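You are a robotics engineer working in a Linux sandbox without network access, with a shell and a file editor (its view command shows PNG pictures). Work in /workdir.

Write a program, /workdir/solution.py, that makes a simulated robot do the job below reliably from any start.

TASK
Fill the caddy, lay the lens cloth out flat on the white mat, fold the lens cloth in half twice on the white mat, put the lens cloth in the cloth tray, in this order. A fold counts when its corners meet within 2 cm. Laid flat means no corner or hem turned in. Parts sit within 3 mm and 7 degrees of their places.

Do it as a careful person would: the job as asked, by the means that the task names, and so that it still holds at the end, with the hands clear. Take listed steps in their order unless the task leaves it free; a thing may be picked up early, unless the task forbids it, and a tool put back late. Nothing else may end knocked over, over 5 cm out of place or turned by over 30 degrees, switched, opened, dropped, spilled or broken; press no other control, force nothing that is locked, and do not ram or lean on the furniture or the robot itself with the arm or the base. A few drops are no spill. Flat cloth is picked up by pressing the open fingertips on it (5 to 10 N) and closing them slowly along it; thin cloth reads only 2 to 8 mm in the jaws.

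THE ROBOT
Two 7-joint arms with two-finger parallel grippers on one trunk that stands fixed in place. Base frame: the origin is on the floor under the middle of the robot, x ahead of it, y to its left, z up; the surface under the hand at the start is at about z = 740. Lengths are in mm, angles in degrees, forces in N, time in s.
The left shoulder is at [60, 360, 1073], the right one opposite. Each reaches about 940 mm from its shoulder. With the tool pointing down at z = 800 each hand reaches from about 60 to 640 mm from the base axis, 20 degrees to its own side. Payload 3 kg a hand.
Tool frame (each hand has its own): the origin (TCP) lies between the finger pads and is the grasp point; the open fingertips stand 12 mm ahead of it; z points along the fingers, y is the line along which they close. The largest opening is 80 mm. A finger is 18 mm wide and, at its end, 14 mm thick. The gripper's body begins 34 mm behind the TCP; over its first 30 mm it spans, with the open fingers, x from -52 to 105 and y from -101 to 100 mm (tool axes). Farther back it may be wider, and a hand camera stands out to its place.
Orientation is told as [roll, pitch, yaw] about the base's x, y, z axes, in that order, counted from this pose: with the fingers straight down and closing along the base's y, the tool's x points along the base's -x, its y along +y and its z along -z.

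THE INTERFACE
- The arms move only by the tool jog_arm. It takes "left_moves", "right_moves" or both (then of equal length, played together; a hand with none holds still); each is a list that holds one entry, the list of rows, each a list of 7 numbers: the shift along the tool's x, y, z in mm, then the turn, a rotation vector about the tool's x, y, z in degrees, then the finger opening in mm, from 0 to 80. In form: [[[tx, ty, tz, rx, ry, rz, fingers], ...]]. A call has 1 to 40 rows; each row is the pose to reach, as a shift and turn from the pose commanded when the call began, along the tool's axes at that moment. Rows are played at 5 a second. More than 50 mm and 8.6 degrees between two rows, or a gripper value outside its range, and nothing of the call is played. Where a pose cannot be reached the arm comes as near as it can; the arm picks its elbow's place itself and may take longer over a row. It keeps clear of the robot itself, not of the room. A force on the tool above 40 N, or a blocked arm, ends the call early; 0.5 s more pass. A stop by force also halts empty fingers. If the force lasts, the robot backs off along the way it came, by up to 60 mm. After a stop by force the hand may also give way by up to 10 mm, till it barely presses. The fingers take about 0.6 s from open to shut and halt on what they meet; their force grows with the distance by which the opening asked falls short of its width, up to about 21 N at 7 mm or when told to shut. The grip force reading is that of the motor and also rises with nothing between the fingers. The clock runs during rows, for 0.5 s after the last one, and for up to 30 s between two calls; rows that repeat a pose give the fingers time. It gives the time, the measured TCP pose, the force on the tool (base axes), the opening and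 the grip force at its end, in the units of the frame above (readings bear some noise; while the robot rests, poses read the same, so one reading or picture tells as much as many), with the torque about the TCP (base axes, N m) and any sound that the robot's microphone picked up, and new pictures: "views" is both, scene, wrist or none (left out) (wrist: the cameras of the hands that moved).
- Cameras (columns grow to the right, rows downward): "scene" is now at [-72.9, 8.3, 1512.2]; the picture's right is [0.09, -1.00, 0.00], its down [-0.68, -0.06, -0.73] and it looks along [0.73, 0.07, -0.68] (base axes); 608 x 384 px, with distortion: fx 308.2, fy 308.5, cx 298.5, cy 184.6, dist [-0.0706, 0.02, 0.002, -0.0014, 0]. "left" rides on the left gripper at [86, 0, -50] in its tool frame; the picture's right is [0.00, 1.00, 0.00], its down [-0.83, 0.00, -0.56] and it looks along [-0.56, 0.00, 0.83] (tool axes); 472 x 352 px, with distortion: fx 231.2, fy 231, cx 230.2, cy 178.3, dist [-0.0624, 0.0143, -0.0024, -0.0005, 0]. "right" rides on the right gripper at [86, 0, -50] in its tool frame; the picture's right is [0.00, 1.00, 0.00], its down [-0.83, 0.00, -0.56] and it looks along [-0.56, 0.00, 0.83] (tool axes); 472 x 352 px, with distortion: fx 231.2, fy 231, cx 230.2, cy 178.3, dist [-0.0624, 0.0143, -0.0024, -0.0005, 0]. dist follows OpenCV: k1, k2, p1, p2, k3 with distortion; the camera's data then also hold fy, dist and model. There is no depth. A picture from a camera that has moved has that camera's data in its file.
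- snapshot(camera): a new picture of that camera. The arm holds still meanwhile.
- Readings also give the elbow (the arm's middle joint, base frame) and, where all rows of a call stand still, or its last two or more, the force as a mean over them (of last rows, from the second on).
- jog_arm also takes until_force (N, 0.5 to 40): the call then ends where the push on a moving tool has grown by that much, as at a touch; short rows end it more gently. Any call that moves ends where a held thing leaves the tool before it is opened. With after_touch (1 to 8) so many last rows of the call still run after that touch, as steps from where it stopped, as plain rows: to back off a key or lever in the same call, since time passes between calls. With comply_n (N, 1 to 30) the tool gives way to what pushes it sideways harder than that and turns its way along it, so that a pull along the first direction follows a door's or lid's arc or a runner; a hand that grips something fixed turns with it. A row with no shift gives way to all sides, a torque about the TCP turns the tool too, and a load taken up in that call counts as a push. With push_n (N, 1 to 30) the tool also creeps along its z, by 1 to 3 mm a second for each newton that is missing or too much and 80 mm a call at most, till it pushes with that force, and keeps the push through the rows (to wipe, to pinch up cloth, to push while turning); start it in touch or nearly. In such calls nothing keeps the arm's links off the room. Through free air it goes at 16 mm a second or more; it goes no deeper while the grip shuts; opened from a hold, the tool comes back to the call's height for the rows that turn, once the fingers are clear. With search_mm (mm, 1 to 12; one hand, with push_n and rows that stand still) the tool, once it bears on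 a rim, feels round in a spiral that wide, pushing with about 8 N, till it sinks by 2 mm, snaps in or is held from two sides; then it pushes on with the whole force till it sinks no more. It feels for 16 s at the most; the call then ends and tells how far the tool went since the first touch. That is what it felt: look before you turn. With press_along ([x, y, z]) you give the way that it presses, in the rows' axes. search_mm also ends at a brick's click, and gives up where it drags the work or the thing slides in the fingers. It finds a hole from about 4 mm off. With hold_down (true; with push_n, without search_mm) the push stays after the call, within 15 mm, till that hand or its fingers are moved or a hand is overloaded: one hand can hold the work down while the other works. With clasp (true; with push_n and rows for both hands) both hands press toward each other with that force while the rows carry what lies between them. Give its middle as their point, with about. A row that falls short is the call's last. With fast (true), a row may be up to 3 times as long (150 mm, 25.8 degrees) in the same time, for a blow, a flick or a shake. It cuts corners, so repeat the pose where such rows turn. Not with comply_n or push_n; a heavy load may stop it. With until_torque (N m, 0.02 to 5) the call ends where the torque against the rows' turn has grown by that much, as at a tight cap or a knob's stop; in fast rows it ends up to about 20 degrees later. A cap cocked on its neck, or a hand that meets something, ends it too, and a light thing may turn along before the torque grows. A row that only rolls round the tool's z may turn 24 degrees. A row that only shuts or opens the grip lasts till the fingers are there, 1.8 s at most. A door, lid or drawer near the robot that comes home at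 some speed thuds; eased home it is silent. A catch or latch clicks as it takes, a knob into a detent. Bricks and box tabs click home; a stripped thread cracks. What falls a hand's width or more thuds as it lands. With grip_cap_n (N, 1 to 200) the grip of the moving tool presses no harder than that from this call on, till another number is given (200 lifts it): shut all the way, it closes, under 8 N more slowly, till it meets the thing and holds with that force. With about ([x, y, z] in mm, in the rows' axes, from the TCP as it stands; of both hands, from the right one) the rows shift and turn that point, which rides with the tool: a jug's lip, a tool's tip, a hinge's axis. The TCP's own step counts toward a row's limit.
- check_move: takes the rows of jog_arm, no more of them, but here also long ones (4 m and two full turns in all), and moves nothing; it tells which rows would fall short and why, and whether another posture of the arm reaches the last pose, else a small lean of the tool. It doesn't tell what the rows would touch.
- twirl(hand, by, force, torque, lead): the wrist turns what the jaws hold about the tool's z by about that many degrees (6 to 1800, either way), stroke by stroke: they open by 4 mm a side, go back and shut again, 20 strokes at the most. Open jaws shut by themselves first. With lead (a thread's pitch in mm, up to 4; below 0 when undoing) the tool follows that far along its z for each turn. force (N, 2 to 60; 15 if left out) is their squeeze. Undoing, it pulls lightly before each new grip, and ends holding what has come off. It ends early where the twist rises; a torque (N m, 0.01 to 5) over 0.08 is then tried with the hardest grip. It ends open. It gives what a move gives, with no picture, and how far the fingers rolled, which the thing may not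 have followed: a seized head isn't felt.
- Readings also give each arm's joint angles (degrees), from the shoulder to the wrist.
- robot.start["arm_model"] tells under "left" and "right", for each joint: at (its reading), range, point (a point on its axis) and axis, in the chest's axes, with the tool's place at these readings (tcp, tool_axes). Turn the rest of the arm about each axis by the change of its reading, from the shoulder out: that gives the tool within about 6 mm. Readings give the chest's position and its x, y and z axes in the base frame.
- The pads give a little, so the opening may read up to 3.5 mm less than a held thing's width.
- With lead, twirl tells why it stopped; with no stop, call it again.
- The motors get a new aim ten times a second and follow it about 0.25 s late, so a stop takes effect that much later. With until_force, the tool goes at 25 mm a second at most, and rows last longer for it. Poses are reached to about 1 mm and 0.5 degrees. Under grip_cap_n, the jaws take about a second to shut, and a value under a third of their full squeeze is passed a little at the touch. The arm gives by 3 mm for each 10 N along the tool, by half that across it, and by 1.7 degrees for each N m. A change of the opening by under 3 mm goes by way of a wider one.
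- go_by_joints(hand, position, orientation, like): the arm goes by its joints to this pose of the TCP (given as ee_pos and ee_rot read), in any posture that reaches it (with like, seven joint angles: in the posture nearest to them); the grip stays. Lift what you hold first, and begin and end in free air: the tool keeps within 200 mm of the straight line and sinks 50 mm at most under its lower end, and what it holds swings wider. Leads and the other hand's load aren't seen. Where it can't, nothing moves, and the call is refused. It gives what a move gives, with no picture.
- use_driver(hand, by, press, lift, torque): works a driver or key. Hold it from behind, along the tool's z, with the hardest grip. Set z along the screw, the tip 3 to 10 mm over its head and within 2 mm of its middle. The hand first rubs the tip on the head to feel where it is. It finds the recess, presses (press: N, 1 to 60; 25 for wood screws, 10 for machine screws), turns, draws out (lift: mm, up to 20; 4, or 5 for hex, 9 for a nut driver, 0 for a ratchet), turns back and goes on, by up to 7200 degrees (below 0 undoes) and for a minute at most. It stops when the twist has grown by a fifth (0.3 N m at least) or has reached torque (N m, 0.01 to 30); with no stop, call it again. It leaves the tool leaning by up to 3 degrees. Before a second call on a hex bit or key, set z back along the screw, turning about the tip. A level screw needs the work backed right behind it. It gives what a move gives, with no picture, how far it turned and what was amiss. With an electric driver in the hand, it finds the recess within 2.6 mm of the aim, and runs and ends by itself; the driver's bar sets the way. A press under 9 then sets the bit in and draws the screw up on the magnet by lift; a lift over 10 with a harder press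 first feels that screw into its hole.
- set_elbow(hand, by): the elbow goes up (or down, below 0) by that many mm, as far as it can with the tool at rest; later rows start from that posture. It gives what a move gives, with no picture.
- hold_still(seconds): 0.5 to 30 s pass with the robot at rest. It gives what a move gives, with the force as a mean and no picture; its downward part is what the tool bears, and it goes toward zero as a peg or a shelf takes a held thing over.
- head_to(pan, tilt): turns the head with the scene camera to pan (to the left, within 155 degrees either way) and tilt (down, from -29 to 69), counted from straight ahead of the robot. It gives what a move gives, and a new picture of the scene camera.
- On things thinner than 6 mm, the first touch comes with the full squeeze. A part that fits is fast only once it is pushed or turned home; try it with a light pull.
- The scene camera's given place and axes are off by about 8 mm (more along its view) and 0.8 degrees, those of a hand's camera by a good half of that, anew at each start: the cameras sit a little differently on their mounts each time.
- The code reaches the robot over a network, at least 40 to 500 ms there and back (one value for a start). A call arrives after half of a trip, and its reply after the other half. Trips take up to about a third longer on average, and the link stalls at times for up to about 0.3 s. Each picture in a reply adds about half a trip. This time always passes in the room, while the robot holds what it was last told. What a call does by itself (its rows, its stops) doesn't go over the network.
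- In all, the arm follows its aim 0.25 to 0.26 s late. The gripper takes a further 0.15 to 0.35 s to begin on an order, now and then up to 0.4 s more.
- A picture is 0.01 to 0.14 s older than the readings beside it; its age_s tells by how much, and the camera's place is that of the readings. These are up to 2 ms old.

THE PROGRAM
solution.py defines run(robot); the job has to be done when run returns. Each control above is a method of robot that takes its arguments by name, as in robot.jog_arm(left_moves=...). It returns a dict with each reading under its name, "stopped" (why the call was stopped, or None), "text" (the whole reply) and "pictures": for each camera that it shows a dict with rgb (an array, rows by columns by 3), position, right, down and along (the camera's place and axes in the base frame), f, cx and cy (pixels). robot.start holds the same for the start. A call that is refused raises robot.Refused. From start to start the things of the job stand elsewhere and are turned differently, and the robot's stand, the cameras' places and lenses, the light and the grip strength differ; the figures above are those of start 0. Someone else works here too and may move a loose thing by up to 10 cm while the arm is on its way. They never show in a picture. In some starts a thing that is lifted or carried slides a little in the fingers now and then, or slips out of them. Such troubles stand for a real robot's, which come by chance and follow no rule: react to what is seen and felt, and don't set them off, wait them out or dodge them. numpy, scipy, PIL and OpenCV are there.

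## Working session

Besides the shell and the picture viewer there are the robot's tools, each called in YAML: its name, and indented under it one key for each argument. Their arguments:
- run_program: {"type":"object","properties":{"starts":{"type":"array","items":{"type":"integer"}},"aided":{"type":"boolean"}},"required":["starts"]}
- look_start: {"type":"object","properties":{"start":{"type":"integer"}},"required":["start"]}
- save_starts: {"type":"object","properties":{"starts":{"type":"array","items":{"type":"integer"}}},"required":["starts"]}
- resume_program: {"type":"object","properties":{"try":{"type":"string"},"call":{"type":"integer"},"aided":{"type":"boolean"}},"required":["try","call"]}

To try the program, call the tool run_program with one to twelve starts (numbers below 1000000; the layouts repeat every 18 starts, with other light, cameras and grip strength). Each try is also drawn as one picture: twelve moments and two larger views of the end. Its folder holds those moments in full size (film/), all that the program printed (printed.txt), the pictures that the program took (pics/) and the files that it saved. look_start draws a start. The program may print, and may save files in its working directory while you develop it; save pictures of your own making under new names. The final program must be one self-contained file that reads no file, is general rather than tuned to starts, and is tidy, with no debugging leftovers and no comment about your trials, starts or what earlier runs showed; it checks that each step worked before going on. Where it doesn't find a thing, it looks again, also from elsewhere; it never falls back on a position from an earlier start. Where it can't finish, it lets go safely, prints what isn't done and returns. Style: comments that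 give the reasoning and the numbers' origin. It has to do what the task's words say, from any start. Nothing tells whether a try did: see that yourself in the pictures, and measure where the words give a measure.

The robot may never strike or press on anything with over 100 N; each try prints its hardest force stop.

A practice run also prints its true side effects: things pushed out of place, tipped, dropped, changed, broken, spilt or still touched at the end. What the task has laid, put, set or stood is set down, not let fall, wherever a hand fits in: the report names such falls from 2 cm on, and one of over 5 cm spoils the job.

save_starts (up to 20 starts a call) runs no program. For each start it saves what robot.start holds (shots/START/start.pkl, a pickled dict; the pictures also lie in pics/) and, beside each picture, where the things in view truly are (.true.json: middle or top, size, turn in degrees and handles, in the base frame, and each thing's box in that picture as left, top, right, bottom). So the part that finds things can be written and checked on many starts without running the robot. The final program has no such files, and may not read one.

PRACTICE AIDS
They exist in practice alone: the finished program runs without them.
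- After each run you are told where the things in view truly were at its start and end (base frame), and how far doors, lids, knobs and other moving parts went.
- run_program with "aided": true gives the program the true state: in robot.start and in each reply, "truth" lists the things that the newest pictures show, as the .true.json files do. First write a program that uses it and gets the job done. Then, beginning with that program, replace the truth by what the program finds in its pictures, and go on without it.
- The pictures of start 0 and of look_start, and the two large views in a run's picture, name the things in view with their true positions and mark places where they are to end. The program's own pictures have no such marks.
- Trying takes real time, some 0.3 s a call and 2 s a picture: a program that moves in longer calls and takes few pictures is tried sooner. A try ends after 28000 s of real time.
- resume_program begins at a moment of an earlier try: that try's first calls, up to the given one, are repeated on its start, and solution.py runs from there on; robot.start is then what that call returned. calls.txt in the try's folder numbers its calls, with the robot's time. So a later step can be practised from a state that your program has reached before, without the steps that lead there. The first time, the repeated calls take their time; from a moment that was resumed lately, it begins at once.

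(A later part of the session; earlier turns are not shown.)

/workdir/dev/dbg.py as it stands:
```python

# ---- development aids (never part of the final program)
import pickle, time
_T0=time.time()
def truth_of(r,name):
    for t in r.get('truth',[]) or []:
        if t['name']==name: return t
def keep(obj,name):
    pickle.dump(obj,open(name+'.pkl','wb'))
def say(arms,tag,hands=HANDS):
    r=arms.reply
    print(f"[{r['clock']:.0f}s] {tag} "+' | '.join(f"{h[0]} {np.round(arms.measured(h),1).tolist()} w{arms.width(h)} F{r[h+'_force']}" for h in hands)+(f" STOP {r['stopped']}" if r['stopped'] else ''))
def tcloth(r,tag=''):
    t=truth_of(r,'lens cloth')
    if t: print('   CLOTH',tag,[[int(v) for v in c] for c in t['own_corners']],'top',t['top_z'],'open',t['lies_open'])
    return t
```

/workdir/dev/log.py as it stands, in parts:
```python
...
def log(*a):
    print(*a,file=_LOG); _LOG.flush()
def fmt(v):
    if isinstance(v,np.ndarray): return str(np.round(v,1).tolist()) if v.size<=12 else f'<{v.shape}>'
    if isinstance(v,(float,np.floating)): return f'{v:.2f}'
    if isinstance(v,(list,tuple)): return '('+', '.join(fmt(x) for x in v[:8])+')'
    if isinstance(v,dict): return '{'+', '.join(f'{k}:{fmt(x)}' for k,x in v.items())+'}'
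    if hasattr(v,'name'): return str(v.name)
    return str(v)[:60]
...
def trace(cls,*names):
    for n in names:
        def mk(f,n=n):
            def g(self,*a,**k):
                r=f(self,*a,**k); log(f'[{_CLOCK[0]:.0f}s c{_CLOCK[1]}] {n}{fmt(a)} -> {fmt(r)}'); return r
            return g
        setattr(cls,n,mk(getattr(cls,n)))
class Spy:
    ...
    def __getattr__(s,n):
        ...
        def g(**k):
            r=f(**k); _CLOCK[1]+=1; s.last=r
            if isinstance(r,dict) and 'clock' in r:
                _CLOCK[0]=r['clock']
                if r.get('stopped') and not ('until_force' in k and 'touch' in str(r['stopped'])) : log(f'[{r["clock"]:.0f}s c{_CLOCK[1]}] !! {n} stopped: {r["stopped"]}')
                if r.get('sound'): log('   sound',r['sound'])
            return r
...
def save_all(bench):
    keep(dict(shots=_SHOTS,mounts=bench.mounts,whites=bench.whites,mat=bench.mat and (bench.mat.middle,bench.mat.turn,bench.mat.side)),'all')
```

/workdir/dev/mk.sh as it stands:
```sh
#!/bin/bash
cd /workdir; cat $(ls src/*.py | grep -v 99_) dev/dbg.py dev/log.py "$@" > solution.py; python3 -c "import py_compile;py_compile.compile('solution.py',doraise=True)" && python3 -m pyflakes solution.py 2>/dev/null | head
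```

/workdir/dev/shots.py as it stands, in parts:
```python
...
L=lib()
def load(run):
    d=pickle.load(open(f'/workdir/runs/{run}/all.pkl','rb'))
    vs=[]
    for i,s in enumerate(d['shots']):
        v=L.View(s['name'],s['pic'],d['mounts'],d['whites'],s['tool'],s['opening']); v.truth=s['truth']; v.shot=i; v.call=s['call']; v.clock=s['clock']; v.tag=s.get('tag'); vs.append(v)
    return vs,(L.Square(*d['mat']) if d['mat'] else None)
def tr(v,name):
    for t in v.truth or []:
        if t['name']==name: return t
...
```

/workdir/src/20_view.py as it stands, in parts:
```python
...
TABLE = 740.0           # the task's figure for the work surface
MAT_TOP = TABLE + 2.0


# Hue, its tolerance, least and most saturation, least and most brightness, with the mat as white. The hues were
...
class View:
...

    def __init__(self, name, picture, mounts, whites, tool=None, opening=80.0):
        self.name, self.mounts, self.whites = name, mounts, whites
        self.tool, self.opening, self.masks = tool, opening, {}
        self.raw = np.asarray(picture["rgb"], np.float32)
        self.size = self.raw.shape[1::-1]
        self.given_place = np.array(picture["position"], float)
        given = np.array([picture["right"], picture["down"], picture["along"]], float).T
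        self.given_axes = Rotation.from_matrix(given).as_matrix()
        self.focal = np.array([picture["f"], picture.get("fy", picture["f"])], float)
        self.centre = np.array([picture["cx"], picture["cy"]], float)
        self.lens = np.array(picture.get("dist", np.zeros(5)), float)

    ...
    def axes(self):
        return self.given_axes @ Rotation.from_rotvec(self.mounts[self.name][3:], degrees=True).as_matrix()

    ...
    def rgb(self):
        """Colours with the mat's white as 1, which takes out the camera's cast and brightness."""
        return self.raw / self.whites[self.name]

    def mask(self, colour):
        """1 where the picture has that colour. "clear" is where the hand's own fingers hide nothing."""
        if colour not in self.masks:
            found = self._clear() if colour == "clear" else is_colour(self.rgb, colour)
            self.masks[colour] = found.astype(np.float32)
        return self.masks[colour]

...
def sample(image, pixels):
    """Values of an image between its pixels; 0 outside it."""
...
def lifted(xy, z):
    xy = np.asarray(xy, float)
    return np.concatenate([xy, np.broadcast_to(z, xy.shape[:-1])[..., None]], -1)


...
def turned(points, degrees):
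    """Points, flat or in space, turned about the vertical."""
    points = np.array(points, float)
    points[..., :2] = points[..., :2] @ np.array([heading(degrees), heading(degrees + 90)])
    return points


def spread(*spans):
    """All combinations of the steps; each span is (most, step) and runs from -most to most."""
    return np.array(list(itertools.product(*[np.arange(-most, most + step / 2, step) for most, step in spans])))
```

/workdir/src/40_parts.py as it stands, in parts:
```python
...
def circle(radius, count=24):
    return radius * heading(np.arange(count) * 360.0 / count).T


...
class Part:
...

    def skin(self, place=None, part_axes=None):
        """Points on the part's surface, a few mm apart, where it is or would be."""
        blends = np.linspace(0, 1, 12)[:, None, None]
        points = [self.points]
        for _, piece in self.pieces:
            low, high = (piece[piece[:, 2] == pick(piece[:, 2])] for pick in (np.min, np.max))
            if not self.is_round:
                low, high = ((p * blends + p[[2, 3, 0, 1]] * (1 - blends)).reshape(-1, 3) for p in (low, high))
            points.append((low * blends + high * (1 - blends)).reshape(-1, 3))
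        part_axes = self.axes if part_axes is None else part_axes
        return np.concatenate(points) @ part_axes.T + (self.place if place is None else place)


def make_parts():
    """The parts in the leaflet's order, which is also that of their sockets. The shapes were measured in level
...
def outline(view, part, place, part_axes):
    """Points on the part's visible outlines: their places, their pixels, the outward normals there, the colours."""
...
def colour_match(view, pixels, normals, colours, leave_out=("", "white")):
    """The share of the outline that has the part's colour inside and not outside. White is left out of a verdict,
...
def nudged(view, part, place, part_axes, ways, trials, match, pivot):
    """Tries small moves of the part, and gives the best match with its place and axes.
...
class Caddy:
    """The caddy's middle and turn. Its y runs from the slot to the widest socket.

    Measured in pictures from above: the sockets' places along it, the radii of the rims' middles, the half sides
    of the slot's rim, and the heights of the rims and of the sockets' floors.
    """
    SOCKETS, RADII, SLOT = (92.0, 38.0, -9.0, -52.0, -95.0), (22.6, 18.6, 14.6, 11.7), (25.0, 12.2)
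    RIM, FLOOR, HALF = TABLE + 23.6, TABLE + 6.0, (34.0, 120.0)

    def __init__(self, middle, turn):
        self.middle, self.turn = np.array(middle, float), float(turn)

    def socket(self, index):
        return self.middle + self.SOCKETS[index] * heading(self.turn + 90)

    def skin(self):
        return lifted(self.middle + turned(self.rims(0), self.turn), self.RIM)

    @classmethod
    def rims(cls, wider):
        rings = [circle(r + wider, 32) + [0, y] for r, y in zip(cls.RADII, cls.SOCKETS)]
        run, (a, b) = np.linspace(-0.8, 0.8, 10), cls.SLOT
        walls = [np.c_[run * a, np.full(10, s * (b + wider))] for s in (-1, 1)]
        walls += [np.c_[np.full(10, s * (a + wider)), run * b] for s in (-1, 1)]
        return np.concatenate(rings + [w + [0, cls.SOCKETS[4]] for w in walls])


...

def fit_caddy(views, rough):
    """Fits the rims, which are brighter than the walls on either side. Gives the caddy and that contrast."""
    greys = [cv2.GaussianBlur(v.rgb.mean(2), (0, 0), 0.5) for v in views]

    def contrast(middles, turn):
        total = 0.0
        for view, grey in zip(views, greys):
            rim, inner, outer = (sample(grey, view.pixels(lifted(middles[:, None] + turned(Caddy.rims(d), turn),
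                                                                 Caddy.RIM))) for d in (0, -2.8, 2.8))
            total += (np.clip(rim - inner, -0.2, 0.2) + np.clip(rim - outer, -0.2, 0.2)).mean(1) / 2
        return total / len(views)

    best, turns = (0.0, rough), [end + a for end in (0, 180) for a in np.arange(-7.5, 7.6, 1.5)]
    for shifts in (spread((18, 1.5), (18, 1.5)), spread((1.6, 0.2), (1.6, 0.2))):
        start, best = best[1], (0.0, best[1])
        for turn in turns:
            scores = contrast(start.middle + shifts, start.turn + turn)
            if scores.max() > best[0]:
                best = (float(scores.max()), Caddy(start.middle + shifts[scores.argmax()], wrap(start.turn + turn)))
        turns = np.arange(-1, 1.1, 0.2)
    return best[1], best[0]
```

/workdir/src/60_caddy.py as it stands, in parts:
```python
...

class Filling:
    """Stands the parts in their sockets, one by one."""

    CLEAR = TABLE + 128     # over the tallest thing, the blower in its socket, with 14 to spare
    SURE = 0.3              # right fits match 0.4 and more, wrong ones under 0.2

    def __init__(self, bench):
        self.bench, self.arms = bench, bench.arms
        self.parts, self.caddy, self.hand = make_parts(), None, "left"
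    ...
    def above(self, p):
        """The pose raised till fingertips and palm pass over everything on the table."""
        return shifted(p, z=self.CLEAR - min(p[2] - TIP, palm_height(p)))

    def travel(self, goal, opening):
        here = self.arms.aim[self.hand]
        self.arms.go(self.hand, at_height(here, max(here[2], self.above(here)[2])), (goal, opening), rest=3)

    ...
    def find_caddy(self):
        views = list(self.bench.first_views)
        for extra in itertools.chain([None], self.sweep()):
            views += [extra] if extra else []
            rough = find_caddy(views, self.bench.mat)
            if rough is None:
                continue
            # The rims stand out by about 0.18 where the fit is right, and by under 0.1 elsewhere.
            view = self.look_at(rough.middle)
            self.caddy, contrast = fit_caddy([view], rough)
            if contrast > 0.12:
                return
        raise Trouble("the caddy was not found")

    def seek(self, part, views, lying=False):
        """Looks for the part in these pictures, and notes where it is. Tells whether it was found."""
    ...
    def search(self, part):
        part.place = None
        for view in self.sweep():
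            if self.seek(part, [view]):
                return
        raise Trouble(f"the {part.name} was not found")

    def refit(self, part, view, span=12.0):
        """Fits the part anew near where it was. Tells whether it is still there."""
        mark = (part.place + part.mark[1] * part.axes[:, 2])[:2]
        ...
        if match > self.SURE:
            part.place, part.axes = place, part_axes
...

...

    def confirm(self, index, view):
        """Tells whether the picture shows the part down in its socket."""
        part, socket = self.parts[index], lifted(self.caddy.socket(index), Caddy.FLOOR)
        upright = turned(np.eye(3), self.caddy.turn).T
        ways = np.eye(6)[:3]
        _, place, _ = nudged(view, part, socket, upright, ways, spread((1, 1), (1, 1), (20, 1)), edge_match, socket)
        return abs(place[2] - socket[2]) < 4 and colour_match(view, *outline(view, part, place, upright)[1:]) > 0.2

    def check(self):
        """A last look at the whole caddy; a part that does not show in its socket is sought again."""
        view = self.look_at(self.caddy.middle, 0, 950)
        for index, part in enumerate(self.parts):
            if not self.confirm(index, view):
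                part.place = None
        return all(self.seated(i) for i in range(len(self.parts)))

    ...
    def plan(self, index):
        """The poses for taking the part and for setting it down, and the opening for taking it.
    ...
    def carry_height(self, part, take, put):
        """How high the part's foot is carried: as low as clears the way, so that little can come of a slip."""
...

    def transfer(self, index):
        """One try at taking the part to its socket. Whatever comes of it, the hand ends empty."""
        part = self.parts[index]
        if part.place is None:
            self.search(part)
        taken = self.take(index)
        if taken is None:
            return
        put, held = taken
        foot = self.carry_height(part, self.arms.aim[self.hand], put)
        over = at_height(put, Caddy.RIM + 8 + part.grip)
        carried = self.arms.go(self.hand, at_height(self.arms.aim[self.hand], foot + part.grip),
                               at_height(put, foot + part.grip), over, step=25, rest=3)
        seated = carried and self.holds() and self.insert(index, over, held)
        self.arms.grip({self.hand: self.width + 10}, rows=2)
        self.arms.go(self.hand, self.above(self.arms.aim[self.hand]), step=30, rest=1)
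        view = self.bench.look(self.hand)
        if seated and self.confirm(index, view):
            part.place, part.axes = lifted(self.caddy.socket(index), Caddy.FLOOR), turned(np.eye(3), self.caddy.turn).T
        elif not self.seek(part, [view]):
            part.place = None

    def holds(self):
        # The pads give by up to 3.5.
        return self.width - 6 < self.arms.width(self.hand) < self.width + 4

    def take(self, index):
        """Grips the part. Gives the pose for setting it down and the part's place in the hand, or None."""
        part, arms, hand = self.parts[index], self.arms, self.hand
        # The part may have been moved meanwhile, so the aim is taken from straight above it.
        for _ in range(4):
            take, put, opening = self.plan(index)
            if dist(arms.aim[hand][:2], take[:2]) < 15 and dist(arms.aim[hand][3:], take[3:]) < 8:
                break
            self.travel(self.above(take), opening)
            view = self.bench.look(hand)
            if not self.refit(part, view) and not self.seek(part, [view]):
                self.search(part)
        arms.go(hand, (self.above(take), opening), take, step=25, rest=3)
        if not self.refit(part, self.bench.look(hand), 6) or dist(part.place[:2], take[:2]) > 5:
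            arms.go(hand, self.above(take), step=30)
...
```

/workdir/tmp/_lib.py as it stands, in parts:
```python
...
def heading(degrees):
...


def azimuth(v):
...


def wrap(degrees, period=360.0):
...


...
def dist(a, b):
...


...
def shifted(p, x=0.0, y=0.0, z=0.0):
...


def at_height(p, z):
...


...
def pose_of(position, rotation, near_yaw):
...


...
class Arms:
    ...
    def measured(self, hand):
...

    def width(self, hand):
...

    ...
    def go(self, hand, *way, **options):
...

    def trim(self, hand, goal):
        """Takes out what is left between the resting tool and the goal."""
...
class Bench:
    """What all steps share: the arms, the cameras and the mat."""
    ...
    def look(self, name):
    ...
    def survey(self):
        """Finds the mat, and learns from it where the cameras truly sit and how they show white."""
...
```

```bash
cd /workdir; python3 - <<'E'
s=open('src/20_view.py').read()
s=s.replace('''    def __init__(self, name, picture, mounts, whites, tool=None, opening=80.0):''','''    def __init__(self, name, picture, mounts, whites, tool=None, opening=80.0):''')
s=s.replace('''        self.given_place = np.array(picture["position"], float)
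''','''        self.given_place = np.array(picture["position"], float)
        # A hand camera's place is told with a standing error of up to 1 mm, which the resting tool's reading lacks.
        if tool is not None and dist(tool[:3] + axes(tool) @ HAND_CAMERA, self.given_place) < 2.5:
            self.given_place = tool[:3] + axes(tool) @ HAND_CAMERA
''')
s=s.replace('''MAT_TOP = TABLE + 2.0

''','''MAT_TOP = TABLE + 2.0
HAND_CAMERA = np.array([86.0, 0.0, -50.0])      # the task's figures, in the tool's axes
''')
open('src/20_view.py','w').write(s)

s=open('src/40_parts.py').read()
s=s.replace("TABLE + 23.6, TABLE + 6.0","TABLE + 23.6, TABLE + 8.0")
a=s.index('def fit_caddy')
s=s[:a]+'''def fit_caddy(view, rough, span, hiding=()):
    """Fits the rims, which are brighter than the walls on either side. Gives the caddy and that contrast.

    span is how far off the rough place may be; hiding are the points of convex things that cover some of it.
    """
    grey, seen = cv2.GaussianBlur(view.rgb.mean(2), (0, 0), 0.5), view.mask("clear").copy()
    for points in hiding:
        pixels = view.pixels(points)
        if pixels.min() > -999:
            cv2.fillConvexPoly(seen, cv2.convexHull(np.round(pixels).astype(np.int32)), 0)
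    seen = ndimage.minimum_filter(seen, 5)

    def contrast(middles, turn):
        pixels = [view.pixels(lifted(middles[:, None] + turned(Caddy.rims(d), turn), Caddy.RIM))
                  for d in (0, -2.8, 2.8)]
        (rim, inner, outer), weight = (sample(grey, p) for p in pixels), sample(seen, pixels[0])
        steps = (np.clip(rim - inner, -0.2, 0.2) + np.clip(rim - outer, -0.2, 0.2)) / 2
        return (steps * weight).sum(1) / np.maximum(weight.sum(1), 40)

    best = (0.0, rough)
    turns = [end + a for end in ((0, 180) if span > 10 else (0,)) for a in spread((span * 0.4, 1.2))[:, 0]]
    for shifts in (spread((span, 1.5), (span, 1.5)), spread((1.6, 0.2), (1.6, 0.2))):
        start, best = best[1], (0.0, best[1])
        for turn in turns:
            scores = contrast(start.middle + shifts, start.turn + turn)
            if scores.max() > best[0]:
                best = (float(scores.max()), Caddy(start.middle + shifts[scores.argmax()], wrap(start.turn + turn)))
        turns = np.arange(-1, 1.1, 0.2)
    return best[1], best[0]

'''
s=s.replace('''    def skin(self, place=None, part_axes=None):''','''    def solids(self, place, part_axes):
        return [piece @ part_axes.T + place for _, piece in self.pieces]

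    def skin(self, place=None, part_axes=None):''')
open('src/40_parts.py','w').write(s)

s=open('src/60_caddy.py').read()
s=s.replace("fit_caddy([view], rough)","fit_caddy(view, rough, 18)")
a=s.index('    def transfer(self, index):')
s=s[:a]+'''    def transfer(self, index):
        """One try at taking the part to its socket. Whatever comes of it, the hand ends empty."""
        part = self.parts[index]
        if part.place is None:
            self.search(part)
        taken = self.take(index)
        if taken is None:
            return
        put, grip = taken
        foot = self.carry_height(part, self.arms.aim[self.hand], put)
        carried = self.arms.go(self.hand, at_height(self.arms.aim[self.hand], foot + part.grip),
                               at_height(put, foot + part.grip), at_height(put, Caddy.RIM + 14 + part.grip),
                               step=25, rest=3)
        seated = carried and self.holds() and self.insert(index, grip)
        self.arms.grip({self.hand: self.width + 10}, rows=2)
        self.arms.go(self.hand, self.above(self.arms.aim[self.hand]), step=30, rest=2)
        view = self.bench.look(self.hand)
        if seated and self.confirm(index, view):
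            part.place, part.axes = self.seat(index)
        elif not self.seek(part, [view]):
            part.place = None

    def holds(self):
        # The pads give by up to 3.5.
        return self.width - 6 < self.arms.width(self.hand) < self.width + 4

    def take(self, index):
        """Grips the part. Gives the pose for setting it down and the grip, or None."""
        part, arms, hand = self.parts[index], self.arms, self.hand
        # The part may have been moved meanwhile, so the aim is taken from straight above it.
        for _ in range(4):
            take, put, opening = self.plan(index)
            if dist(arms.aim[hand][:2], take[:2]) < 15 and dist(arms.aim[hand][3:], take[3:]) < 8:
                break
            self.travel(self.above(take), opening)
            view = self.bench.look(hand)
            if not self.refit(part, view) and not self.seek(part, [view]):
                self.search(part)
        arms.go(hand, (self.above(take), opening), take, step=25, rest=3)
        if not self.refit(part, self.bench.look(hand), 6) or dist(part.place[:2], take[:2]) > 5:
            arms.go(hand, self.above(take), step=30, rest=2)
            self.seek(part, [self.bench.look(hand)])
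            return None
        take[:2] = part.place[:2]
        arms.trim(hand, take)
        arms.grip({hand: 0}, rows=2)
        if not self.holds():
            arms.grip({hand: opening}, rows=2)
            arms.go(hand, self.above(take), step=30)
            return None
        return put, Grip(part, self.bench.look(hand))

    def insert(self, index, grip):
        """Lowers the held part into its socket. Tells whether it stands on the socket's floor."""
        part, arms, hand = self.parts[index], self.arms, self.hand
        for attempt in range(2):
            view = self.bench.look(hand)
            grip.update(view)
            hiding = part.solids(*grip.placed(view.tool))
            hiding += [s for i, p in enumerate(self.parts) if self.seated(i) for s in p.solids(p.place, p.axes)]
            caddy, contrast = fit_caddy(view, self.caddy, 6, hiding)
            self.note = [contrast, caddy.middle, caddy.turn]
            if contrast > 0.08:
                self.move_caddy(caddy)
            over = grip.plumb(arms.aim[hand], lifted(self.caddy.socket(index), Caddy.RIM + 3))
            if not part.is_round:
                over[3] += wrap(self.caddy.turn - azimuth(grip.placed(over)[1][:, 0]), 180)
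            arms.go(hand, at_height(over, max(over[2], arms.aim[hand][2])), over, step=10, rest=3)
            arms.trim(hand, over)
            floor = over[2] - 3 - (Caddy.RIM - Caddy.FLOOR)
            # The sockets leave 1.3 a side. Where the foot meets the rim, it hops round the aim: a search that keeps
            # pressing would drag the light caddy along.
            for hop in np.concatenate([[(0, 0)], circle(1.7, 6), circle(3.3, 12)]):
                hop = turned(hop, over[3])
                arms.go(hand, at_height(arms.aim[hand], over[2]), shifted(over, *hop), step=10, rest=1)
                arms.go(hand, shifted(at_height(over, floor - 4), *hop), step=2, until_force=3)
                self.note.append((hop, arms.measured(hand)[2] - floor))
                if not self.holds():
                    return False
                if arms.measured(hand)[2] < floor + 6:
                    return True
            arms.go(hand, shifted(over, z=10), step=10, rest=3)
        return False

    def move_caddy(self, caddy):
        """Notes the caddy's new place; what stands in it has gone along."""
        inside = [i for i in range(len(self.parts)) if self.seated(i)]
        self.caddy = caddy
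        for i in inside:
            self.parts[i].place, self.parts[i].axes = self.seat(i)

    def seat(self, index):
        return lifted(self.caddy.socket(index), Caddy.FLOOR), turned(np.eye(3), self.caddy.turn).T

'''
s=s.replace('''class Filling:''','''class Grip:
    """Where a held part is in the hand, in the tool's axes."""

    def __init__(self, part, view):
        tool_axes = axes(view.tool)
        self.part, self.place, self.axes = part, (part.place - view.tool[:3]) @ tool_axes, tool_axes.T @ part.axes
        self.place[1] = 0       # the jaws have centred it
        self.first = (self.place, self.axes, *self.fit(view))

    def placed(self, tool):
        return tool[:3] + axes(tool) @ self.place, axes(tool) @ self.axes

    def plumb(self, near, foot):
        """The pose close to near that stands the part upright with its foot at this place."""
        upright = Rotation.from_rotvec(np.cross(self.placed(near)[1][:, 2], [0, 0, 1])).as_matrix() @ axes(near)
        return pose_of(foot - upright @ self.place, upright, near[3])

    def fit(self, view):
        """Between flat pads the part can only slide and swing in their plane."""
        tool, tool_axes = view.tool[:3], axes(view.tool)
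        ways = np.array([[0, 0, 1, 0, 0, 0], [0, 0, 0, *tool_axes[:, 1]], [*heading(view.tool[3]), 0, 0, 0, 0]])
        _, place, part_axes = nudged(view, self.part, *self.placed(view.tool), ways,
                                     spread((15, 1.5), (20, 2), (6, 1.5)), whole_match, tool)
        for size in (2.0, 0.6):
            _, place, part_axes = nudged(view, self.part, place, part_axes, ways, spread(*[(size, size / 4)] * 3),
                                         edge_match, tool)
        return (place - tool) @ tool_axes, tool_axes.T @ part_axes

    def update(self, view):
        """Follows a slip. A single fit is soft along the camera's view, so only its change since the grip counts,
        and only where that moves the outline plainly."""
        place, part_axes, fit_place, fit_axes = self.first
        new_place, new_axes = self.fit(view)
        before, after = (view.pixels(view.tool[:3] + (self.part.points @ a.T + p) @ axes(view.tool).T)
                         for p, a in ((fit_place, fit_axes), (new_place, new_axes)))
        self.moved = float(np.linalg.norm(after - before, axis=1).mean())
        self.change = (new_place - fit_place, np.degrees(Rotation.from_matrix(new_axes @ fit_axes.T).as_rotvec()))
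        if self.moved > 4:
            turn = new_axes @ fit_axes.T
            self.place, self.axes = new_place + turn @ (place - fit_place), turn @ part_axes


class Filling:''')
a=s.index('    def confirm(self'); b=s.index('    def check(self)')
s=s[:a]+'''    def confirm(self, index, view):
        """Tells whether the picture shows the part down in its socket, rather than on the rim or not at all."""
        part, (socket, upright) = self.parts[index], self.seat(index)
        down, up = (nudged(view, part, socket + [0, 0, z], upright, np.eye(6)[:3], spread((1, 1), (1, 1), (2, 1)),
                           whole_match, socket) for z in (0, Caddy.RIM - Caddy.FLOOR))
        self.verdict = (down[0], up[0], colour_match(view, *outline(view, part, *down[1:])[1:]))
        return down[0] > up[0] and self.verdict[2] > 0.15

'''+s[b:]
open('src/60_caddy.py','w').write(s)
E
cat > dev/e3.py <<'E'

trace(Filling,'seek','plan','carry_height','check','search')
_LAST={}
_lk=Bench.look
def _lk2(self,name):
    v=_lk(self,name)
    for t in v.truth or []:
        c=np.array(t.get('centre',t.get('top')),float); o=_LAST.get(t['name'])
        near=v.tool is not None and dist(c[:2],v.tool[:2])<30
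        if o is not None and dist(o,c)>2.5 and not near: log(f'   MOVED shot {v.shot}',t['name'],o,'->',c,'tilt',t.get('tilt'))
        _LAST[t['name']]=c
    return v
Bench.look=_lk2
def true_in_tool(view,part):
    t=truth_of({'truth':view.truth},part.name)
    return t and ((np.array(t['centre'])-view.tool[:3])@axes(view.tool),t['tilt'])
_gi=Grip.__init__
def _gi2(self,part,view):
    _gi(self,part,view); self.t0=true_in_tool(view,part)
    log(f'  grip shot {view.shot}',part.name,'est',fmt(self.place+self.axes[:,2]*part.height/2),'true',fmt(self.t0),'w',view.opening)
Grip.__init__=_gi2
_gu=Grip.update
def _gu2(self,view):
    _gu(self,view); t=true_in_tool(view,self.part)
    log(f'  update shot {view.shot}',self.part.name,'moved',fmt(self.moved),fmt(self.change),'est',fmt(self.place+self.axes[:,2]*self.part.height/2),'true',fmt(t),'w',view.opening)
    if t and self.t0 and (dist(t[0],self.t0[0])>2.2 or t[1]>3): print('SLID',self.part.name,fmt(t[0]-self.t0[0]),t[1],'moved',fmt(self.moved))
    elif self.moved>4: print('false slip',self.part.name,fmt(self.moved))
Grip.update=_gu2
_ins=Filling.insert
def _ins2(self,*a):
    r=_ins(self,*a); log('  insert',a[0],r,fmt(self.note[:3]),len(self.note)-3,fmt(self.note[-1])); 
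    if len(self.note)>4 or not r: print('insert',a[0],r,len(self.note)-3)
    return r
Filling.insert=_ins2
_cf=Filling.confirm
def _cf2(self,i,v):
    r=_cf(self,i,v); log(f'  confirm shot {v.shot}',i,r,fmt([float(x) for x in self.verdict])); return r
Filling.confirm=_cf2
def run(robot):
    b=Bench(Spy(robot))
    try:
        b.survey(); f=Filling(b); f.run(); print('filled')
    except Trouble as e: print('TROUBLE',e)
    finally: save_all(b); print(round(time.time()-_T0))
E
sed -i "s/and not ('until_force' in k and 'touch' in str(r\['stopped'\]))/and 'as much as was asked' not in str(r['stopped'])/" dev/log.py
dev/mk.sh dev/e3.py
python3 - <<'E'
import sys; sys.path.insert(0,'/workdir/dev')
from shots import *
import time
vs,mat=load('017_start0')
class B: pass
f=L.Filling.__new__(L.Filling); f.parts=L.make_parts(); f.caddy=L.Caddy((809.6,414.6),0.1)
for sh in (11,16,21,26,31,32):
    print(sh,[ (f.confirm(i,vs[sh]),np.round(f.verdict,2).tolist()) for i in range(5)])
for k,sh in enumerate((10,15,20,25,30)):
    v=vs[sh]; p=f.parts[k]; t=tr(v,p.name); pl=np.array(t['centre'])-[0,0,p.height/2]
    hid=p.solids(pl,np.eye(3))+[s for i in range(k) for s in f.parts[i].solids(*f.seat(i))]
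    t0=time.time(); c,con=L.fit_caddy(v,L.Caddy((812,413),1),6,hid); print(sh,c.middle,c.turn,con,time.time()-t0)
E
```

```text
11 [(np.True_, [1.69, 0.78, 0.84]), (np.False_, [0.65, 0.51, 0.0]), (False, [0.37, 0.44, 0.0]), (False, [0.56, 0.59, 0.02]), (False, [0.46, 0.98, 0.0])]
16 [(np.True_, [1.62, 0.58, 0.64]), (np.True_, [1.82, 0.8, 0.92]), (np.False_, [0.53, 0.51, 0.0]), (False, [0.0, 0.49, 0.0]), (False, [0.0, 0.0, 0.0])]
21 [(np.True_, [1.08, 0.83, 0.34]), (np.True_, [1.53, 0.68, 1.0]), (np.True_, [1.77, 0.94, 0.29]), (np.False_, [0.66, 0.59, 0.0]), (np.False_, [0.71, 0.43, 0.0])]
26 [(False, [0.0, 0.0, 0.0]), (np.True_, [1.87, 0.86, 1.0]), (np.False_, [1.84, 0.81, 0.0]), (np.True_, [1.62, 0.98, 0.62]), (False, [0.43, 0.52, 0.0])]
31 [(np.True_, [1.01, 0.0, 0.4]), (np.True_, [1.76, 0.78, 1.0]), (np.True_, [1.86, 0.97, 0.23]), (np.True_, [1.57, 0.89, 0.6]), (np.True_, [1.58, 1.14, 0.84])]
32 [(np.True_, [1.88, 0.98, 0.82]), (np.True_, [1.71, 0.88, 1.0]), (np.True_, [1.95, 1.04, 0.18]), (np.True_, [1.66, 1.15, 0.66]), (np.True_, [1.32, 0.98, 0.56])]
10 [809.4 416.2] 0.4000000000000057 0.18216857314109802 0.1357579231262207
15 [809.  414.9] 0.4000000000000057 0.14496569335460663 0.13645076751708984
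20 [809.8 415.4] -0.5999999999999943 0.18315809965133667 0.1234591007232666
25 [809.4 416.2] 0.19999999999998863 0.15697208046913147 0.12324047088623047
30 [809. 416.] 0.20000000000001705 0.11698955297470093 0.12358379364013672
```

```bash
cd /workdir; python3 - <<'E'
s=open('src/60_caddy.py').read()
s=s.replace('''        self.verdict = (down[0], up[0], colour_match(view, *outline(view, part, *down[1:])[1:]))
        return down[0] > up[0] and self.verdict[2] > 0.15
''','''        self.verdict = (down[0], up[0])
        # A part in its socket matches 1.3 to 1.9, an empty socket under 0.75.
        return down[0] > max(up[0], 0.95)
''')
open('src/60_caddy.py','w').write(s)
E
dev/mk.sh dev/e3.py
```

```text
(no output)
```

run_program:
  starts: [1,2,3,4,5,6,7,8,9,13]
  aided: true

```text
start 1: the program ran to its end; ended at 263 s after 175 calls; force stops 0; side effects: none; picture: runs/018_start1/film.png
truly, at the start (base frame, mm): air blower middle [585.0, 291.0, 794.0], turned -29.0 degrees; fluid bottle middle [756.0, 276.0, 782.0], turned 165.0 degrees; swab tube middle [618.0, 166.0, 780.0], turned 29.0 degrees; dust brush middle [587.0, 12.0, 773.0], turned -112.0 degrees; tissue pack middle [678.0, 201.0, 770.0], turned -48.0 degrees; lens cloth middle [607.0, -513.0, 756.0], its own corners [[699.0, -506.0, 741.0], [651.0, -594.0, 741.0], [576.0, -590.0, 741.0], [525.0, -395.0, 738.0]], 33% lying open; white mat top [740.0, -200.0, 742.0], turned -90.0 degrees; clean tray top [943.0, -471.0, 744.0], turned -73.0 degrees; caddy middle [810.0, 115.0, 752.0], turned -90.0 degrees
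truly, at the end (base frame, mm): dust brush middle [812.0, 38.0, 773.0], turned 166.0 degrees; lens cloth middle [607.0, -513.0, 756.0], its own corners [[699.0, -506.0, 741.0], [651.0, -594.0, 741.0], [576.0, -590.0, 741.0], [525.0, -395.0, 738.0]], 33% lying open; white mat top [740.0, -200.0, 742.0], turned -90.0 degrees; clean tray top [943.0, -471.0, 744.0], turned -73.0 degrees
false slip fluid bottle 5.15
insert 2 True 2
insert 3 False 19
TROUBLE the dust brush was not found
350

start 2: the program ran to its end; ended at 217 s after 140 calls; force stops 0; side effects: none; picture: runs/018_start2/film.png
truly, at the start (base frame, mm): air blower middle [714.0, 406.0, 794.0], turned 121.0 degrees; fluid bottle middle [716.0, 522.0, 782.0], turned -25.0 degrees; swab tube middle [568.0, 359.0, 780.0], turned -107.0 degrees; dust brush middle [699.0, 295.0, 773.0], turned 11.0 degrees; tissue pack middle [689.0, 217.0, 772.0], turned 107.0 degrees; lens cloth middle [609.0, -196.0, 764.0], its own corners [[689.0, -186.0, 741.0], [662.0, -259.0, 741.0], [588.0, -286.0, 749.0], [614.0, -101.0, 741.0]], 22% lying open; white mat top [740.0, 100.0, 742.0], turned -90.0 degrees; clean tray top [918.0, -220.0, 744.0], turned -67.0 degrees; caddy middle [810.0, 415.0, 752.0], turned -90.0 degrees
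truly, at the end (base frame, mm): air blower middle [806.0, 512.0, 802.0], turned 121.0 degrees; fluid bottle middle [716.0, 522.0, 782.0], turned -25.0 degrees; swab tube middle [568.0, 359.0, 780.0], turned -107.0 degrees; dust brush middle [699.0, 295.0, 773.0], turned 11.0 degrees; tissue pack middle [689.0, 217.0, 772.0], turned 107.0 degrees; lens cloth middle [609.0, -196.0, 764.0], its own corners [[689.0, -186.0, 741.0], [662.0, -259.0, 741.0], [588.0, -286.0, 749.0], [614.0, -101.0, 741.0]], 22% lying open; white mat top [740.0, 100.0, 742.0], turned -90.0 degrees; clean tray top [918.0, -220.0, 744.0], turned -67.0 degrees; caddy middle [808.0, 419.0, 752.0], turned -89.0 degrees
false slip air blower 7.91
SLID air blower [0.4, 0.4, 0.5] 13 moved 7.18
insert 0 True 13
SLID air blower [-1.1, -0.8, 0.0] 5 moved 1.76
false slip air blower 5.04
TROUBLE the air blower is not in the caddy
322

start 3: the program ran to its end; ended at 299 s after 205 calls; force stops 0; side effects: none; picture: runs/018_start3/film.png
truly, at the start (base frame, mm): air blower middle [641.0, 382.0, 795.0], turned -2.0 degrees; fluid bottle middle [738.0, 602.0, 782.0], turned -110.0 degrees; swab tube middle [682.0, 479.0, 780.0], turned 5.0 degrees; dust brush middle [744.0, 401.0, 773.0], turned -40.0 degrees; tissue pack middle [574.0, 432.0, 770.0], turned 60.0 degrees; lens cloth middle [578.0, -101.0, 754.0], its own corners [[684.0, -131.0, 741.0], [614.0, -177.0, 740.0], [546.0, -177.0, 741.0], [555.0, -40.0, 761.0]], 33% lying open; white mat top [740.0, 200.0, 742.0], turned -90.0 degrees; clean tray top [893.0, -94.0, 744.0], turned -97.0 degrees; cloth tray middle [893.0, -94.0, 750.0], turned -97.0 degrees
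truly, at the end (base frame, mm): air blower middle [809.0, 606.0, 802.0], turned -4.0 degrees; fluid bottle middle [808.0, 551.0, 790.0], turned -6.0 degrees; swab tube middle [808.0, 505.0, 788.0], turned 5.0 degrees; dust brush middle [807.0, 462.0, 781.0], turned -39.0 degrees; tissue pack middle [807.0, 419.0, 778.0], turned -1.0 degrees; lens cloth middle [578.0, -101.0, 754.0], its own corners [[684.0, -131.0, 741.0], [614.0, -177.0, 740.0], [546.0, -177.0, 741.0], [555.0, -40.0, 761.0]], 33% lying open; white mat top [740.0, 200.0, 742.0], turned -90.0 degrees; clean tray top [893.0, -94.0, 744.0], turned -97.0 degrees; caddy middle [808.0, 514.0, 752.0], turned -91.0 degrees; leaflet middle [1033.0, 364.0, 873.0], turned -73.0 degrees
insert 0 True 5
SLID dust brush [2.8, 0.7, 13.1] 3 moved 27.75
insert 3 True 6
false slip tissue pack 8.01
false slip tissue pack 31.55
filled
498

start 4: the program ran to its end; ended at 249 s after 142 calls; force stops 0; side effects: none; picture: runs/018_start4/film.png
truly, at the start (base frame, mm): air blower middle [726.0, 606.0, 794.0], turned 10.0 degrees; fluid bottle middle [673.0, 489.0, 782.0], turned 8.0 degrees; swab tube middle [738.0, 482.0, 780.0], turned -142.0 degrees; dust brush middle [682.0, 441.0, 773.0], turned -136.0 degrees; tissue pack middle [636.0, 619.0, 770.0], turned -57.0 degrees; lens cloth middle [563.0, -119.0, 739.0], its own corners [[664.0, -95.0, 741.0], [641.0, -195.0, 741.0], [516.0, -175.0, 660.0], [532.0, -23.0, 674.0]], 26% lying open; white mat top [740.0, 200.0, 742.0], turned -90.0 degrees; clean tray top [899.0, -131.0, 744.0], turned -110.0 degrees
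truly, at the end (base frame, mm): air blower middle [810.0, 607.0, 802.0], turned 10.0 degrees; fluid bottle middle [810.0, 552.0, 790.0], turned 68.0 degrees; swab tube middle [738.0, 482.0, 780.0], turned -142.0 degrees; dust brush middle [682.0, 441.0, 773.0], turned -136.0 degrees; tissue pack middle [636.0, 619.0, 770.0], turned -57.0 degrees; lens cloth middle [563.0, -119.0, 739.0], its own corners [[664.0, -95.0, 741.0], [641.0, -195.0, 741.0], [516.0, -175.0, 660.0], [532.0, -23.0, 674.0]], 26% lying open; white mat top [740.0, 200.0, 742.0], turned -90.0 degrees; clean tray top [899.0, -131.0, 744.0], turned -110.0 degrees; caddy middle [810.0, 515.0, 752.0], turned -90.0 degrees; leaflet middle [1102.0, 250.0, 873.0], turned -89.0 degrees
insert 1 False 19
TROUBLE the fluid bottle is not in the caddy
340

start 5: the program ran to its end; ended at 237 s after 157 calls; force stops 0; side effects: none; picture: runs/018_start5/film.png
truly, at the start (base frame, mm): air blower middle [642.0, 668.0, 794.0], turned 35.0 degrees; fluid bottle middle [718.0, 495.0, 782.0], turned -126.0 degrees; swab tube middle [817.0, 311.0, 782.0], turned 170.0 degrees; dust brush middle [635.0, 468.0, 773.0], turned 99.0 degrees; tissue pack middle [720.0, 579.0, 770.0], turned 85.0 degrees; lens cloth middle [632.0, -142.0, 761.0], its own corners [[696.0, -126.0, 741.0], [677.0, -214.0, 749.0], [604.0, -226.0, 750.0], [635.0, -77.0, 741.0]], 21% lying open; white mat top [740.0, 200.0, 742.0], turned -90.0 degrees; clean tray top [903.0, -111.0, 744.0], turned -86.0 degrees
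truly, at the end (base frame, mm): air blower middle [809.0, 607.0, 802.0], turned 34.0 degrees; fluid bottle middle [809.0, 553.0, 790.0], turned -143.0 degrees; swab tube middle [808.0, 505.0, 788.0], turned 170.0 degrees; dust brush middle [808.0, 462.0, 781.0], turned 99.0 degrees; tissue pack middle [809.0, 420.0, 778.0], turned -179.0 degrees; lens cloth middle [632.0, -142.0, 761.0], its own corners [[696.0, -126.0, 741.0], [677.0, -214.0, 749.0], [604.0, -226.0, 750.0], [635.0, -77.0, 741.0]], 21% lying open; white mat top [740.0, 200.0, 742.0], turned -90.0 degrees; clean tray top [903.0, -111.0, 744.0], turned -86.0 degrees; caddy middle [809.0, 514.0, 752.0], turned -90.0 degrees; leaflet middle [1043.0, 368.0, 873.0], turned -84.0 degrees
insert 0 True 5
false slip fluid bottle 8.21
SLID fluid bottle [-0.2, -0.6, -0.5] 11 moved 6.20
insert 4 True 2
filled
359

start 6: the program ran to its end; ended at 166 s after 105 calls; force stops 0; side effects: none; picture: runs/018_start6/film.png
truly, at the start (base frame, mm): air blower middle [689.0, 542.0, 794.0], turned -101.0 degrees; fluid bottle middle [663.0, 451.0, 782.0], turned 97.0 degrees; swab tube middle [717.0, 263.0, 782.0], turned 116.0 degrees; dust brush middle [761.0, 340.0, 775.0], turned 160.0 degrees; tissue pack middle [575.0, 649.0, 770.0], turned -100.0 degrees; lens cloth middle [599.0, -106.0, 760.0], its own corners [[663.0, -75.0, 741.0], [662.0, -163.0, 752.0], [612.0, -182.0, 741.0], [598.0, -16.0, 741.0]], 21% lying open; white mat top [740.0, 200.0, 742.0], turned -90.0 degrees; clean tray top [896.0, -119.0, 744.0], turned -105.0 degrees; caddy middle [810.0, 515.0, 752.0], turned -90.0 degrees
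truly, at the end (base frame, mm): air blower middle [810.0, 607.0, 802.0], turned -101.0 degrees; fluid bottle middle [810.0, 552.0, 790.0], turned 112.0 degrees; swab tube middle [810.0, 506.0, 788.0], turned 116.0 degrees; dust brush middle [810.0, 463.0, 781.0], turned 161.0 degrees; tissue pack middle [811.0, 420.0, 778.0], turned -180.0 degrees; lens cloth middle [599.0, -106.0, 760.0], its own corners [[663.0, -75.0, 741.0], [662.0, -163.0, 752.0], [612.0, -182.0, 741.0], [598.0, -16.0, 741.0]], 21% lying open; white mat top [740.0, 200.0, 742.0], turned -90.0 degrees; clean tray top [896.0, -119.0, 744.0], turned -105.0 degrees; caddy middle [810.0, 515.0, 752.0], turned -90.0 degrees; leaflet middle [1056.0, 380.0, 873.0], turned -99.0 degrees
insert 1 True 2
filled
237

start 7: the program ran to its end; ended at 400 s after 270 calls; force stops 0; side effects: none; picture: runs/018_start7/film.png
truly, at the start (base frame, mm): air blower middle [581.0, 415.0, 794.0], turned -4.0 degrees; fluid bottle middle [667.0, 441.0, 782.0], turned 36.0 degrees; swab tube middle [772.0, 247.0, 782.0], turned 84.0 degrees; dust brush middle [671.0, 552.0, 773.0], turned -68.0 degrees; tissue pack middle [634.0, 610.0, 770.0], turned -86.0 degrees; lens cloth middle [599.0, -154.0, 755.0], its own corners [[704.0, -166.0, 741.0], [636.0, -226.0, 741.0], [554.0, -212.0, 741.0], [534.0, -21.0, 741.0]], 37% lying open; white mat top [740.0, 200.0, 742.0], turned -90.0 degrees; clean tray top [863.0, -103.0, 744.0], turned -81.0 degrees; cloth tray middle [863.0, -103.0, 750.0], turned -81.0 degrees
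truly, at the end (base frame, mm): air blower middle [810.0, 606.0, 802.0], turned -5.0 degrees; fluid bottle middle [808.0, 552.0, 790.0], turned 35.0 degrees; swab tube middle [807.0, 505.0, 788.0], turned 83.0 degrees; dust brush middle [810.0, 474.0, 789.0], turned -85.0 degrees; tissue pack middle [634.0, 610.0, 770.0], turned -86.0 degrees; lens cloth middle [599.0, -154.0, 755.0], its own corners [[704.0, -166.0, 741.0], [636.0, -226.0, 741.0], [554.0, -212.0, 741.0], [534.0, -21.0, 741.0]], 37% lying open; white mat top [740.0, 200.0, 742.0], turned -90.0 degrees; clean tray top [863.0, -103.0, 744.0], turned -81.0 degrees; caddy middle [808.0, 514.0, 752.0], turned -91.0 degrees; leaflet middle [1044.0, 262.0, 873.0], turned -87.0 degrees
insert 3 False 19
SLID dust brush [1.8, -0.2, -0.3] 6 moved 4.44
insert 3 False 19
TROUBLE the dust brush is not in the caddy
588

start 8: the program ran to its end; ended at 400 s after 260 calls; force stops 0; side effects: none; picture: runs/018_start8/film.png
truly, at the start (base frame, mm): air blower middle [601.0, 465.0, 794.0], turned 105.0 degrees; fluid bottle middle [686.0, 206.0, 784.0], turned 173.0 degrees; swab tube middle [743.0, 206.0, 782.0], turned -7.0 degrees; dust brush middle [746.0, 309.0, 773.0], turned -22.0 degrees; tissue pack middle [614.0, 349.0, 770.0], turned -118.0 degrees; lens cloth middle [613.0, -206.0, 763.0], its own corners [[687.0, -214.0, 741.0], [629.0, -279.0, 741.0], [556.0, -291.0, 764.0], [655.0, -108.0, 741.0]], 24% lying open; white mat top [740.0, 100.0, 742.0], turned -90.0 degrees; clean tray top [931.0, -208.0, 744.0], turned -86.0 degrees
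truly, at the end (base frame, mm): air blower middle [809.0, 508.0, 802.0], turned 103.0 degrees; fluid bottle middle [809.0, 453.0, 790.0], turned -142.0 degrees; swab tube middle [880.0, 355.0, 753.0], turned 132.0 degrees; dust brush middle [746.0, 309.0, 773.0], turned -22.0 degrees; tissue pack middle [614.0, 349.0, 770.0], turned -118.0 degrees; lens cloth middle [613.0, -206.0, 763.0], its own corners [[687.0, -214.0, 741.0], [629.0, -279.0, 741.0], [556.0, -291.0, 764.0], [655.0, -108.0, 741.0]], 24% lying open; white mat top [740.0, 100.0, 742.0], turned -90.0 degrees; clean tray top [931.0, -208.0, 744.0], turned -86.0 degrees; caddy middle [809.0, 416.0, 752.0], turned -90.0 degrees; leaflet middle [1045.0, 179.0, 873.0], turned -72.0 degrees
false slip air blower 6.05
SLID air blower [0.0, 0.8, 0.1] 9 moved 2.95
insert 0 True 14
insert 2 False 19
TROUBLE the swab tube is not in the caddy
602

start 9: the program ran to its end; ended at 186 s after 118 calls; force stops 0; side effects: none; picture: runs/018_start9/film.png
truly, at the start (base frame, mm): air blower middle [686.0, 701.0, 794.0], turned -22.0 degrees; fluid bottle middle [611.0, 430.0, 782.0], turned -49.0 degrees; swab tube middle [623.0, 284.0, 782.0], turned 68.0 degrees; dust brush middle [719.0, 583.0, 773.0], turned -35.0 degrees; tissue pack middle [660.0, 514.0, 770.0], turned 3.0 degrees; lens cloth middle [603.0, -108.0, 763.0], its own corners [[679.0, -91.0, 741.0], [643.0, -170.0, 741.0], [564.0, -191.0, 792.0], [600.0, 3.0, 741.0]], 21% lying open; white mat top [740.0, 200.0, 742.0], turned -90.0 degrees; clean tray top [885.0, -116.0, 744.0], turned -92.0 degrees
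truly, at the end (base frame, mm): air blower middle [810.0, 607.0, 802.0], turned -23.0 degrees; fluid bottle middle [810.0, 553.0, 790.0], turned -7.0 degrees; swab tube middle [810.0, 506.0, 788.0], turned 69.0 degrees; dust brush middle [810.0, 463.0, 781.0], turned 25.0 degrees; tissue pack middle [810.0, 420.0, 778.0], turned 0.0 degrees; lens cloth middle [603.0, -108.0, 763.0], its own corners [[679.0, -91.0, 741.0], [643.0, -170.0, 741.0], [564.0, -191.0, 792.0], [600.0, 3.0, 741.0]], 21% lying open; white mat top [740.0, 200.0, 742.0], turned -90.0 degrees; clean tray top [885.0, -116.0, 744.0], turned -92.0 degrees; caddy middle [810.0, 515.0, 752.0], turned -90.0 degrees; leaflet middle [1099.0, 302.0, 873.0], turned -95.0 degrees
insert 3 True 2
filled
260

start 13: the program ran to its end; ended at 167 s after 106 calls; force stops 0; side effects: none; picture: runs/018_start13/film.png
truly, at the start (base frame, mm): air blower middle [583.0, 677.0, 794.0], turned -127.0 degrees; fluid bottle middle [741.0, 503.0, 782.0], turned -174.0 degrees; swab tube middle [674.0, 491.0, 780.0], turned -142.0 degrees; dust brush middle [605.0, 539.0, 773.0], turned -141.0 degrees; tissue pack middle [674.0, 548.0, 770.0], turned -6.0 degrees; lens cloth middle [558.0, -72.0, 748.0], its own corners [[652.0, -91.0, 741.0], [598.0, -146.0, 740.0], [528.0, -136.0, 692.0], [517.0, 63.0, 727.0]], 30% lying open; white mat top [740.0, 250.0, 742.0], turned -90.0 degrees; clean tray top [836.0, -68.0, 744.0], turned -88.0 degrees; cloth tray middle [836.0, -68.0, 750.0], turned -88.0 degrees; caddy middle [810.0, 565.0, 752.0], turned -90.0 degrees
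truly, at the end (base frame, mm): air blower middle [810.0, 658.0, 802.0], turned -127.0 degrees; fluid bottle middle [809.0, 604.0, 790.0], turned 36.0 degrees; swab tube middle [810.0, 555.0, 788.0], turned -143.0 degrees; dust brush middle [810.0, 513.0, 781.0], turned -126.0 degrees; tissue pack middle [810.0, 470.0, 778.0], turned 0.0 degrees; lens cloth middle [558.0, -72.0, 748.0], its own corners [[652.0, -91.0, 741.0], [598.0, -146.0, 740.0], [528.0, -136.0, 692.0], [517.0, 63.0, 727.0]], 30% lying open; white mat top [740.0, 250.0, 742.0], turned -90.0 degrees; clean tray top [836.0, -68.0, 744.0], turned -88.0 degrees; caddy middle [810.0, 565.0, 752.0], turned -90.0 degrees; leaflet middle [1084.0, 438.0, 873.0], turned -93.0 degrees
filled
243
```

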